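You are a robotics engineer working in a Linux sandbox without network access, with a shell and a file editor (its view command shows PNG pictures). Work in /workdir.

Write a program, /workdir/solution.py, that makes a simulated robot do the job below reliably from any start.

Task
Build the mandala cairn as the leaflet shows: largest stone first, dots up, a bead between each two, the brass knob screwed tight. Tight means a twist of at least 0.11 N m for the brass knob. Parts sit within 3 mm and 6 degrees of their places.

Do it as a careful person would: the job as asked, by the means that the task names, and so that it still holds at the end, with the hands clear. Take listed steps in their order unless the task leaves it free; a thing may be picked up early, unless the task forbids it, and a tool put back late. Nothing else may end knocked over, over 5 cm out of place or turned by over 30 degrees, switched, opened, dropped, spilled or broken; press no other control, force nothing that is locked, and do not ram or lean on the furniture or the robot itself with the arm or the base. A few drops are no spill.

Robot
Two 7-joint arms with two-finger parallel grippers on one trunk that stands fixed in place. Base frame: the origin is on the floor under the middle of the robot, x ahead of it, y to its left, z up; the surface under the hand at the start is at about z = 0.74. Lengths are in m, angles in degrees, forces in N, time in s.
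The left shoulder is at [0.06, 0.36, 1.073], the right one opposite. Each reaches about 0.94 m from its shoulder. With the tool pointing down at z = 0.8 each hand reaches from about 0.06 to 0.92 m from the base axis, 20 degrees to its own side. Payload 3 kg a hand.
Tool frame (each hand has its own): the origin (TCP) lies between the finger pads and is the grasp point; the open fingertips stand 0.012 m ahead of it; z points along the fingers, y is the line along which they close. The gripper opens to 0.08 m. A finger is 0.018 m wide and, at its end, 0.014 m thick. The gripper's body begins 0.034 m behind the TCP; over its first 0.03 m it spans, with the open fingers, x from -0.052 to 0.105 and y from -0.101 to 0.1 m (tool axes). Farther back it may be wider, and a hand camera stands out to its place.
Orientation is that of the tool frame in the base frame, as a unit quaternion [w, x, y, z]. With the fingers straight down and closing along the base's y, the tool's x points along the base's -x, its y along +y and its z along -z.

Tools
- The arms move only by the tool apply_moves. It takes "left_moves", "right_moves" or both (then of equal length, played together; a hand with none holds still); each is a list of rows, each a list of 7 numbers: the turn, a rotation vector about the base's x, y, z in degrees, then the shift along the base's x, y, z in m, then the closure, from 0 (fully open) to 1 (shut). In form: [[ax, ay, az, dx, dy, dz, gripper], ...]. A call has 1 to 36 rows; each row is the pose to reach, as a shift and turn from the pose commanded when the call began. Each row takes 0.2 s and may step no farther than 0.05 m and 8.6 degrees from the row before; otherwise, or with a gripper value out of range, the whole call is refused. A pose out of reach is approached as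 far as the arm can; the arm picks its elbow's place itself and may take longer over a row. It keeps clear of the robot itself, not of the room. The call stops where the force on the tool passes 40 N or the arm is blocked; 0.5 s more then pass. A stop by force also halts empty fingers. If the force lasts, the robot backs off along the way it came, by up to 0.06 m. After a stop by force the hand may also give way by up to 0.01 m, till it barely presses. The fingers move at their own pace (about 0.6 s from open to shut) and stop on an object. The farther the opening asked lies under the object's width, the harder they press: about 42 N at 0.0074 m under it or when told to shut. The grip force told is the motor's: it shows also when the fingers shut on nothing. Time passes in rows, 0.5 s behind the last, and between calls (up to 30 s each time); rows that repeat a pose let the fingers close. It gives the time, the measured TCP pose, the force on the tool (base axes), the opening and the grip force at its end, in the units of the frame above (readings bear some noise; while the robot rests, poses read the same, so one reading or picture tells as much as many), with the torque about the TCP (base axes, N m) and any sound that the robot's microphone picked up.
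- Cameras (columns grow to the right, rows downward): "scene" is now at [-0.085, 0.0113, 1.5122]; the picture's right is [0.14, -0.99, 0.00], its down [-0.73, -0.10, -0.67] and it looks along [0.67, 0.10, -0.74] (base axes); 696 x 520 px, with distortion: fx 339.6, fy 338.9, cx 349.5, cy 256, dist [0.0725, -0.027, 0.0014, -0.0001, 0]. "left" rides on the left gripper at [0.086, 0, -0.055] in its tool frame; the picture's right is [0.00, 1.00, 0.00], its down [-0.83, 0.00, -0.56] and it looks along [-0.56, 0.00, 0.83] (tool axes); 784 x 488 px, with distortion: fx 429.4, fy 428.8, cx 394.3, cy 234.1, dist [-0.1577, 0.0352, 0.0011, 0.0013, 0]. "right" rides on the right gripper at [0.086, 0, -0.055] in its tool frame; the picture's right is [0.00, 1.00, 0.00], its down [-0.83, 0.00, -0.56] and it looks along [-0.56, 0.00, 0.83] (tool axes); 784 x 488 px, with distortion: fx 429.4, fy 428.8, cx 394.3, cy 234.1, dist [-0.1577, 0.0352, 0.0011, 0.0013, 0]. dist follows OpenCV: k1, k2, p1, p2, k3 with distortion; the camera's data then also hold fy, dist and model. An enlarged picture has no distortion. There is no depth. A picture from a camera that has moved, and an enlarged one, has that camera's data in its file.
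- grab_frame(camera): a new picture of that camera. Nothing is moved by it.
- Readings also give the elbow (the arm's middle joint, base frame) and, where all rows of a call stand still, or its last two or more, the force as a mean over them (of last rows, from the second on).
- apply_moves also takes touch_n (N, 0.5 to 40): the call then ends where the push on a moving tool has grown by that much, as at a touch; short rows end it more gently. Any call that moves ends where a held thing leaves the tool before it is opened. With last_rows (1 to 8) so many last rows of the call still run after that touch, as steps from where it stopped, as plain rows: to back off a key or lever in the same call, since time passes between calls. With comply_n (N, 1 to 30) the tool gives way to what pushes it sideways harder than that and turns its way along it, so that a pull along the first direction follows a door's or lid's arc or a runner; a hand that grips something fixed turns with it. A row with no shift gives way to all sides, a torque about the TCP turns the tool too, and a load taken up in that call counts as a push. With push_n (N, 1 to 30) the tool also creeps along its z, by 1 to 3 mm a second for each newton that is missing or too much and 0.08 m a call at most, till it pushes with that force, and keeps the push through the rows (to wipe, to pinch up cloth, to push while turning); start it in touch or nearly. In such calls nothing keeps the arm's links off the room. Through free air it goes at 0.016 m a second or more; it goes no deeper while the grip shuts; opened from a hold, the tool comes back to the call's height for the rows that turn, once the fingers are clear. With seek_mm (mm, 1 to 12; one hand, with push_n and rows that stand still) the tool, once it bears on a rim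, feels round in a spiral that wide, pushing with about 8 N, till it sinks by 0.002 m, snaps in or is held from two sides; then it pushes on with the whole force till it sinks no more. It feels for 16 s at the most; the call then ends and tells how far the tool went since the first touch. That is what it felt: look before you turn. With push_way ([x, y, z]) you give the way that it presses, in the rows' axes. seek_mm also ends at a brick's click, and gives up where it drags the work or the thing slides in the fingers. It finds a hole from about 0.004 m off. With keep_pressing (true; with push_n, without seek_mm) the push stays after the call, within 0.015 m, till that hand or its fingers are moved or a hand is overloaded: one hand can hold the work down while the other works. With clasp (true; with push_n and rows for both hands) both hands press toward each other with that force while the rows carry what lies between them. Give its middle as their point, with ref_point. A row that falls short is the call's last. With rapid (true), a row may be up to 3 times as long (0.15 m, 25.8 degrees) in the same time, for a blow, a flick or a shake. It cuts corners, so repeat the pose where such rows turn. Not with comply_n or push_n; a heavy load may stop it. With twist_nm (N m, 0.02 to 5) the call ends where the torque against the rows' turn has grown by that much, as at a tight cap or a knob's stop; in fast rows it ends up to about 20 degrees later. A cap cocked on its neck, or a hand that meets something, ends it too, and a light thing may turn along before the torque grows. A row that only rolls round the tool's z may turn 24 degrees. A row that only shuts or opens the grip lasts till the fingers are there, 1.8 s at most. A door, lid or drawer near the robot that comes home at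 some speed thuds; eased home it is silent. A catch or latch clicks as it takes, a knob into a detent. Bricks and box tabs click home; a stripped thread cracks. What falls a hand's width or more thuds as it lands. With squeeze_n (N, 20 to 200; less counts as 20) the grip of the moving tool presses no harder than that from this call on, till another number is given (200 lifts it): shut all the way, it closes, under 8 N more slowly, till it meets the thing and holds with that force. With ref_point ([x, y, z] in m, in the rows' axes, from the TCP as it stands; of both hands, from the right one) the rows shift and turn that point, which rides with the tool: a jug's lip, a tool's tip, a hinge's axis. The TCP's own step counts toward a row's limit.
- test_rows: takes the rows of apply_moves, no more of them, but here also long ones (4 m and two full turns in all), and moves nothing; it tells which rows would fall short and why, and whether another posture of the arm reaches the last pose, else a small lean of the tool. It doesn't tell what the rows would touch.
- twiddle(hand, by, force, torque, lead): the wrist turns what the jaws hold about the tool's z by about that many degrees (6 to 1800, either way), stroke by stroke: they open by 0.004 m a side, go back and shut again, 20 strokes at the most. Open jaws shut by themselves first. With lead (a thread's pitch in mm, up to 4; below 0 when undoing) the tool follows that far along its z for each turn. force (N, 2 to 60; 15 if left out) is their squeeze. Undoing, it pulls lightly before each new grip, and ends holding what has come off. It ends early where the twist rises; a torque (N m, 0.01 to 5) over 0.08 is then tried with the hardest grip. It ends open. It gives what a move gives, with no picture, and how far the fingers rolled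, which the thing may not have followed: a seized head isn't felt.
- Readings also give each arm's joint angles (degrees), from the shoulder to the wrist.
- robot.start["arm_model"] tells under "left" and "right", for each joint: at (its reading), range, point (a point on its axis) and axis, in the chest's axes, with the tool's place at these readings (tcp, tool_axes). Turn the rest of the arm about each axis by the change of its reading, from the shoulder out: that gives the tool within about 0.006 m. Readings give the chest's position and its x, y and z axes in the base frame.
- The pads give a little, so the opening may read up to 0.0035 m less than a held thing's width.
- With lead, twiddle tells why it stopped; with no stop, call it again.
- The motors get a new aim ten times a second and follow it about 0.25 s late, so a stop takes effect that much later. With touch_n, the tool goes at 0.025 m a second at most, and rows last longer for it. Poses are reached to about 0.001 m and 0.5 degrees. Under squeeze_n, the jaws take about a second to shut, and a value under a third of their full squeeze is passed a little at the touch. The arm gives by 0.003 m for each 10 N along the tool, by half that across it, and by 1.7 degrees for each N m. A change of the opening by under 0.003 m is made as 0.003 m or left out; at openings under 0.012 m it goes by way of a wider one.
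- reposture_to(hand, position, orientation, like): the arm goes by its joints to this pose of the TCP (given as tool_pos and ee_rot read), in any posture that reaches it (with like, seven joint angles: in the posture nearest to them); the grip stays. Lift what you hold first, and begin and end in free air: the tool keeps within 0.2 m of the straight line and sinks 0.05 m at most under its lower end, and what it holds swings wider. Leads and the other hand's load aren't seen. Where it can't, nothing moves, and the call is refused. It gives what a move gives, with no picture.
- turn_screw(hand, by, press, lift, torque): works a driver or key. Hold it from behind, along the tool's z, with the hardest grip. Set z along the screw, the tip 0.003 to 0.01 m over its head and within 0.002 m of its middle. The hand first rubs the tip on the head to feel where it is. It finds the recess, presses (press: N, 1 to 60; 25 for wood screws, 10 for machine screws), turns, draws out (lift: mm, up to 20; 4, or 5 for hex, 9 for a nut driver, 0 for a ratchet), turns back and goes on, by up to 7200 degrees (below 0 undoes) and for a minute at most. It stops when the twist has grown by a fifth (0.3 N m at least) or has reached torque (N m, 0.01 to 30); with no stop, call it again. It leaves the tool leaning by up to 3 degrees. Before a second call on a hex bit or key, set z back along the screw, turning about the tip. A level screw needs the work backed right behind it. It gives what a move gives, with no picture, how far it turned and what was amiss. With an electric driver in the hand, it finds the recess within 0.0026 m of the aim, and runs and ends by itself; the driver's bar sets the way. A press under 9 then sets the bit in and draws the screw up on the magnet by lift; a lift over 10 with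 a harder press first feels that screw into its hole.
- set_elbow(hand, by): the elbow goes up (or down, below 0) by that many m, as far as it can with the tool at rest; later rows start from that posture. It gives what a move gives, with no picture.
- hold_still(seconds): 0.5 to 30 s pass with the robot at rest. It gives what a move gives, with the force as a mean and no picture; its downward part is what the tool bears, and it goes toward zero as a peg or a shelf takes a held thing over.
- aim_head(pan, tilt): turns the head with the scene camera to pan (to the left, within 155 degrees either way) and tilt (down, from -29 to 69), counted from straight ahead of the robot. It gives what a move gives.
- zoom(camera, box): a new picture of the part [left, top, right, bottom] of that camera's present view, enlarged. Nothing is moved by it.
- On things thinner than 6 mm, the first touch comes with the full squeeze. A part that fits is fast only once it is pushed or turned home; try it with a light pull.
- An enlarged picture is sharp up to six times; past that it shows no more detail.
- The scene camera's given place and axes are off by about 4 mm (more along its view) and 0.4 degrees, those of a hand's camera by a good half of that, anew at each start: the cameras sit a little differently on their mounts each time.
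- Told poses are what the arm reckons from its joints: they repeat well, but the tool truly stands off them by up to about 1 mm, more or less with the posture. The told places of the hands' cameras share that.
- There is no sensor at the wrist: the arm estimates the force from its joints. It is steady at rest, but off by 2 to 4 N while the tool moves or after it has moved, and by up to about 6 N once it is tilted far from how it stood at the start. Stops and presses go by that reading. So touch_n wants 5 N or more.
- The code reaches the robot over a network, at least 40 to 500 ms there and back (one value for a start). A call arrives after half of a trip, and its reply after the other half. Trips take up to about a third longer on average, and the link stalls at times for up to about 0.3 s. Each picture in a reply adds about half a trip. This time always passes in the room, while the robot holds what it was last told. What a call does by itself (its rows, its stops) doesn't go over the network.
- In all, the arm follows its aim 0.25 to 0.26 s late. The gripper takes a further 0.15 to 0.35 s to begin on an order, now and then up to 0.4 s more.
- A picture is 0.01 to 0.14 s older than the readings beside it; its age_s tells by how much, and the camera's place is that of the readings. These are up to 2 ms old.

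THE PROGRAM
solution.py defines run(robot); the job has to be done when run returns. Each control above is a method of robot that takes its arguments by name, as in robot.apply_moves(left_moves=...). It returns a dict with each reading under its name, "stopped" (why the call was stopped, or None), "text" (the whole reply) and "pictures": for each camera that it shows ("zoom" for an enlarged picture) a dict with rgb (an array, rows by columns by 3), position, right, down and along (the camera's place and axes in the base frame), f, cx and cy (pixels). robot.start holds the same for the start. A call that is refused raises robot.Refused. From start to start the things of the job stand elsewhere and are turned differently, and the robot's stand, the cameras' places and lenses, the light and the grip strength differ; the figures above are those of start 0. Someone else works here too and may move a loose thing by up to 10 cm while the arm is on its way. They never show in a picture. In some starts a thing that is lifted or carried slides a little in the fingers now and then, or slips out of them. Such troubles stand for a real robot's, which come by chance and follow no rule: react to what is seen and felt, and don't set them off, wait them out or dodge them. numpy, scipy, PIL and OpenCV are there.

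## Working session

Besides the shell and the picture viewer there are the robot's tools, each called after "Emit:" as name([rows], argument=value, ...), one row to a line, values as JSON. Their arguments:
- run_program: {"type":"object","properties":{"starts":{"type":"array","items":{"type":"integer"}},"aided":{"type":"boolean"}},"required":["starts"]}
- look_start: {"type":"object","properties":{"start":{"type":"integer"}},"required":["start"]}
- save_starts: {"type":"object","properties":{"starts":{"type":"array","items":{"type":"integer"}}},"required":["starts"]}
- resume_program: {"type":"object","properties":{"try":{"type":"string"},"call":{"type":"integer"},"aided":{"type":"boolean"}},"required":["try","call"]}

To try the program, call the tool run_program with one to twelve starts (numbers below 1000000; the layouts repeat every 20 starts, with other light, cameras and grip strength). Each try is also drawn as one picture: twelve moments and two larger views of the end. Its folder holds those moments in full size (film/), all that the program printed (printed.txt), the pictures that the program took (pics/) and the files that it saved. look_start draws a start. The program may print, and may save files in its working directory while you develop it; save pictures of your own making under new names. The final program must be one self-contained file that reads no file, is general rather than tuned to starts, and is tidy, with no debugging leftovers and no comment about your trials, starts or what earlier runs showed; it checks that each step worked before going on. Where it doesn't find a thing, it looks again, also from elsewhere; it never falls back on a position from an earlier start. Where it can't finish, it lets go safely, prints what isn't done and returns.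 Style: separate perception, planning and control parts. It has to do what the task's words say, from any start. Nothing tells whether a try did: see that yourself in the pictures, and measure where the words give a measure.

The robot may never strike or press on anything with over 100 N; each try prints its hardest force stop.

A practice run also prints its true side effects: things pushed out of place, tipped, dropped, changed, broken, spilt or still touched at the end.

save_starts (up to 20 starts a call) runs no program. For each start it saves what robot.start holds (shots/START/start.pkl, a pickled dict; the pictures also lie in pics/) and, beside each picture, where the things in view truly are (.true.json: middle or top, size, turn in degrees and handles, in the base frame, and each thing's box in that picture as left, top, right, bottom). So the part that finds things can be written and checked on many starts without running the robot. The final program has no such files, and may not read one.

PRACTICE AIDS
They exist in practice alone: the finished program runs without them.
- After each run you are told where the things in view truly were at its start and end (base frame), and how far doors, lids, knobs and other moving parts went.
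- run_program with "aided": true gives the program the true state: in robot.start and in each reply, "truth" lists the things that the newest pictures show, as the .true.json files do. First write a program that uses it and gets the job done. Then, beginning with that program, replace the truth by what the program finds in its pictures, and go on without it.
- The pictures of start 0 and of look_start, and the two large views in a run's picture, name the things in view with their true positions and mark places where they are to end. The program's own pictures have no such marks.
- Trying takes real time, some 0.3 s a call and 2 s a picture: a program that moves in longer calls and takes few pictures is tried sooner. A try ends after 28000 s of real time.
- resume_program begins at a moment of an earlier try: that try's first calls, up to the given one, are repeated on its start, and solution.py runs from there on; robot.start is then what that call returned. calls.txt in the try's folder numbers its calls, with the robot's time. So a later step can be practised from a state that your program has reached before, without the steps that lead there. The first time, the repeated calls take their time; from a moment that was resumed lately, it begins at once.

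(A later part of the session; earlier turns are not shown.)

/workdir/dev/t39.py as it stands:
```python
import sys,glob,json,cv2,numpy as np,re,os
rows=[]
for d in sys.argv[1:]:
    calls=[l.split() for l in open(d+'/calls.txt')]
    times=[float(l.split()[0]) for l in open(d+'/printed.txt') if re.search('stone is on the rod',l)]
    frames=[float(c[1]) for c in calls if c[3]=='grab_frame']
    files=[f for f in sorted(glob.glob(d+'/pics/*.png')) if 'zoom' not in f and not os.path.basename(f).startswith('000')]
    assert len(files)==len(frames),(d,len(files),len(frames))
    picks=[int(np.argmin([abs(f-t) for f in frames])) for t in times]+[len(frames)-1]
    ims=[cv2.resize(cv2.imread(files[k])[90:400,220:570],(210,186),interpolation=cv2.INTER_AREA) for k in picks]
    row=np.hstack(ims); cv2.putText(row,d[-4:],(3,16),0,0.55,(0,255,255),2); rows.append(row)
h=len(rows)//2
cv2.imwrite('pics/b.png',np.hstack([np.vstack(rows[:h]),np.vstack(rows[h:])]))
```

```bash
cd /workdir; md5sum solution.py keep/v5_final.py runs/049_start3010/solution.py runs/050_start3029/solution.py; python3 dev/t39.py runs/050_start302* && echo sheet ok; for k in "slipped out" "knob caught" "sits on the shoulder" "does not lie as" "not show in line" "laid right" "giving up\|not done"; do echo "$k: $(cat runs/049_start301*/printed.txt runs/050_start302*/printed.txt | grep -c "$k") in $(grep -l "$k" runs/049_start301*/printed.txt runs/050_start302*/printed.txt | wc -l) tries"; done; grep -il "block" runs/049_start301*/calls.txt runs/050_start302*/calls.txt runs/049_start301*/printed.txt runs/050_start302*/printed.txt
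```

```text
da00e38f946e9dee4fa1b9d9ff42a77d  solution.py
da00e38f946e9dee4fa1b9d9ff42a77d  keep/v5_final.py
da00e38f946e9dee4fa1b9d9ff42a77d  runs/049_start3010/solution.py
da00e38f946e9dee4fa1b9d9ff42a77d  runs/050_start3029/solution.py
sheet ok
slipped out: 11 in 7 tries
knob caught: 3 in 2 tries
sits on the shoulder: 1 in 1 tries
does not lie as: 4 in 4 tries
not show in line: 1 in 1 tries
laid right: 1 in 1 tries
giving up\|not done: 0 in 0 tries
```

View /workdir/pics/b.png

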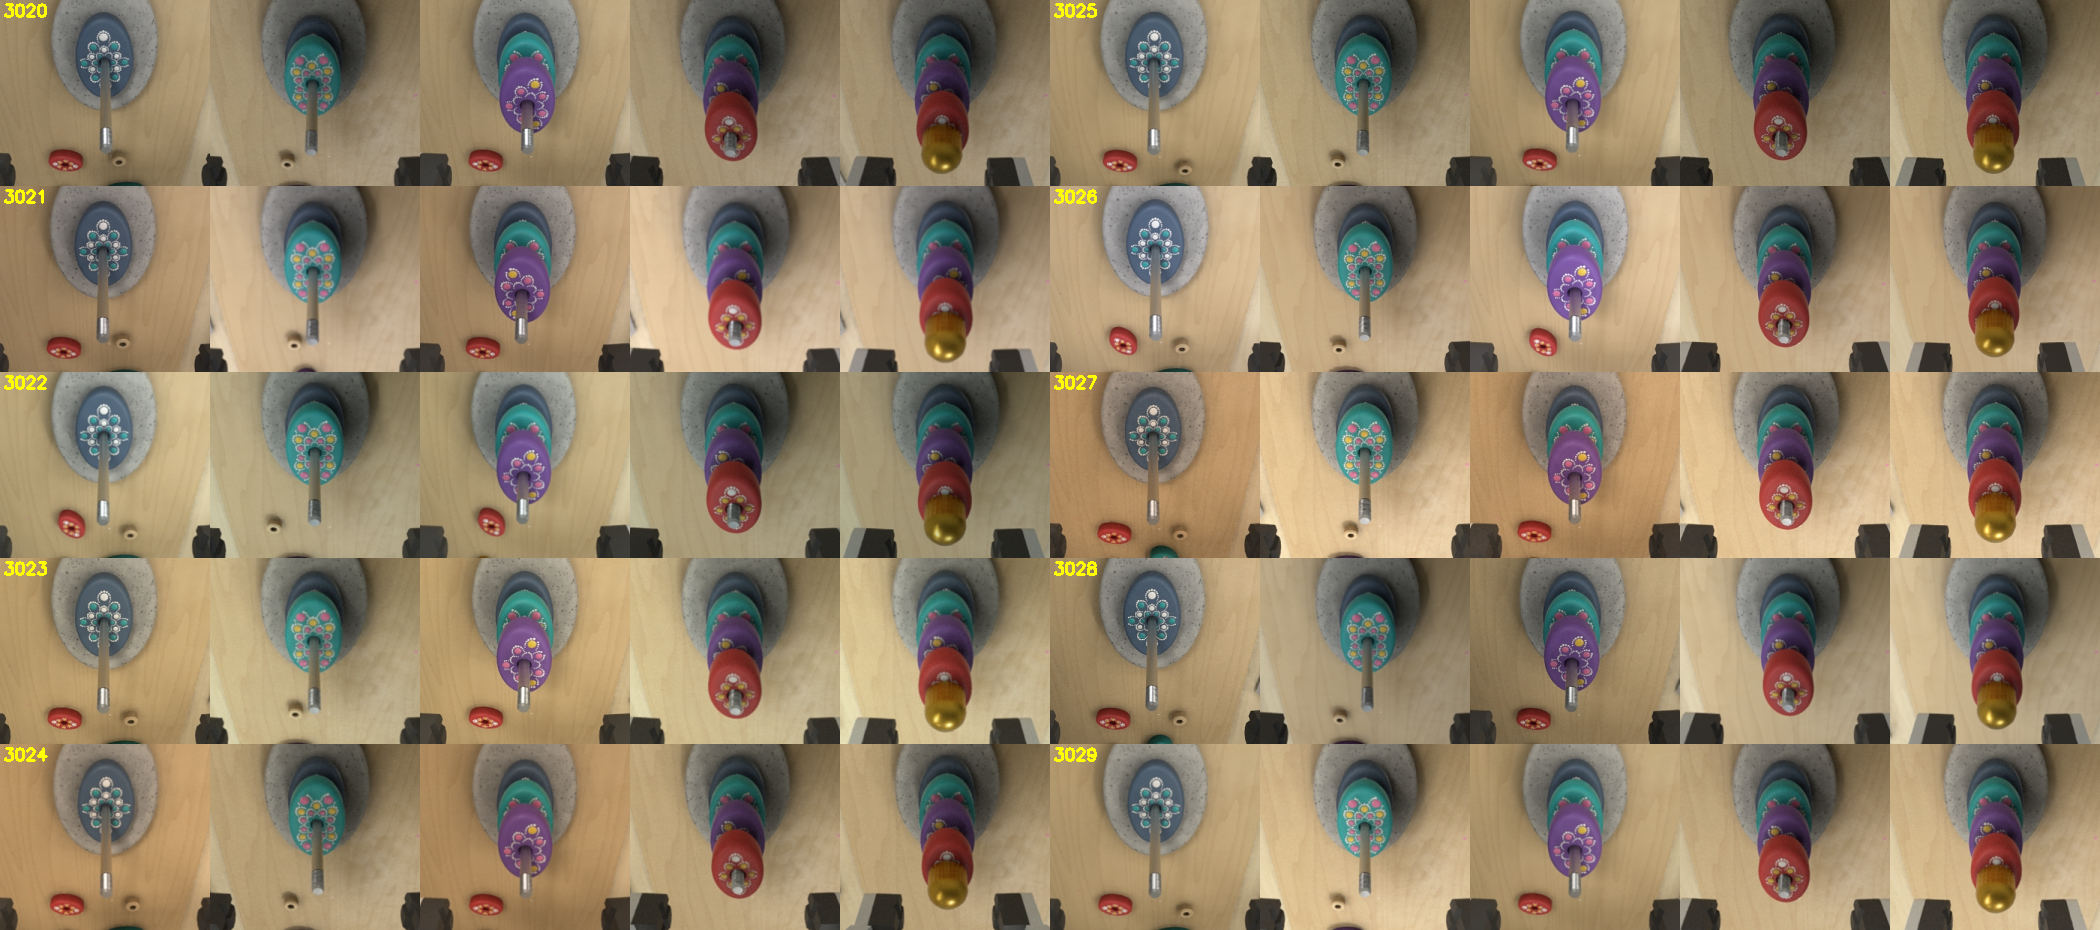

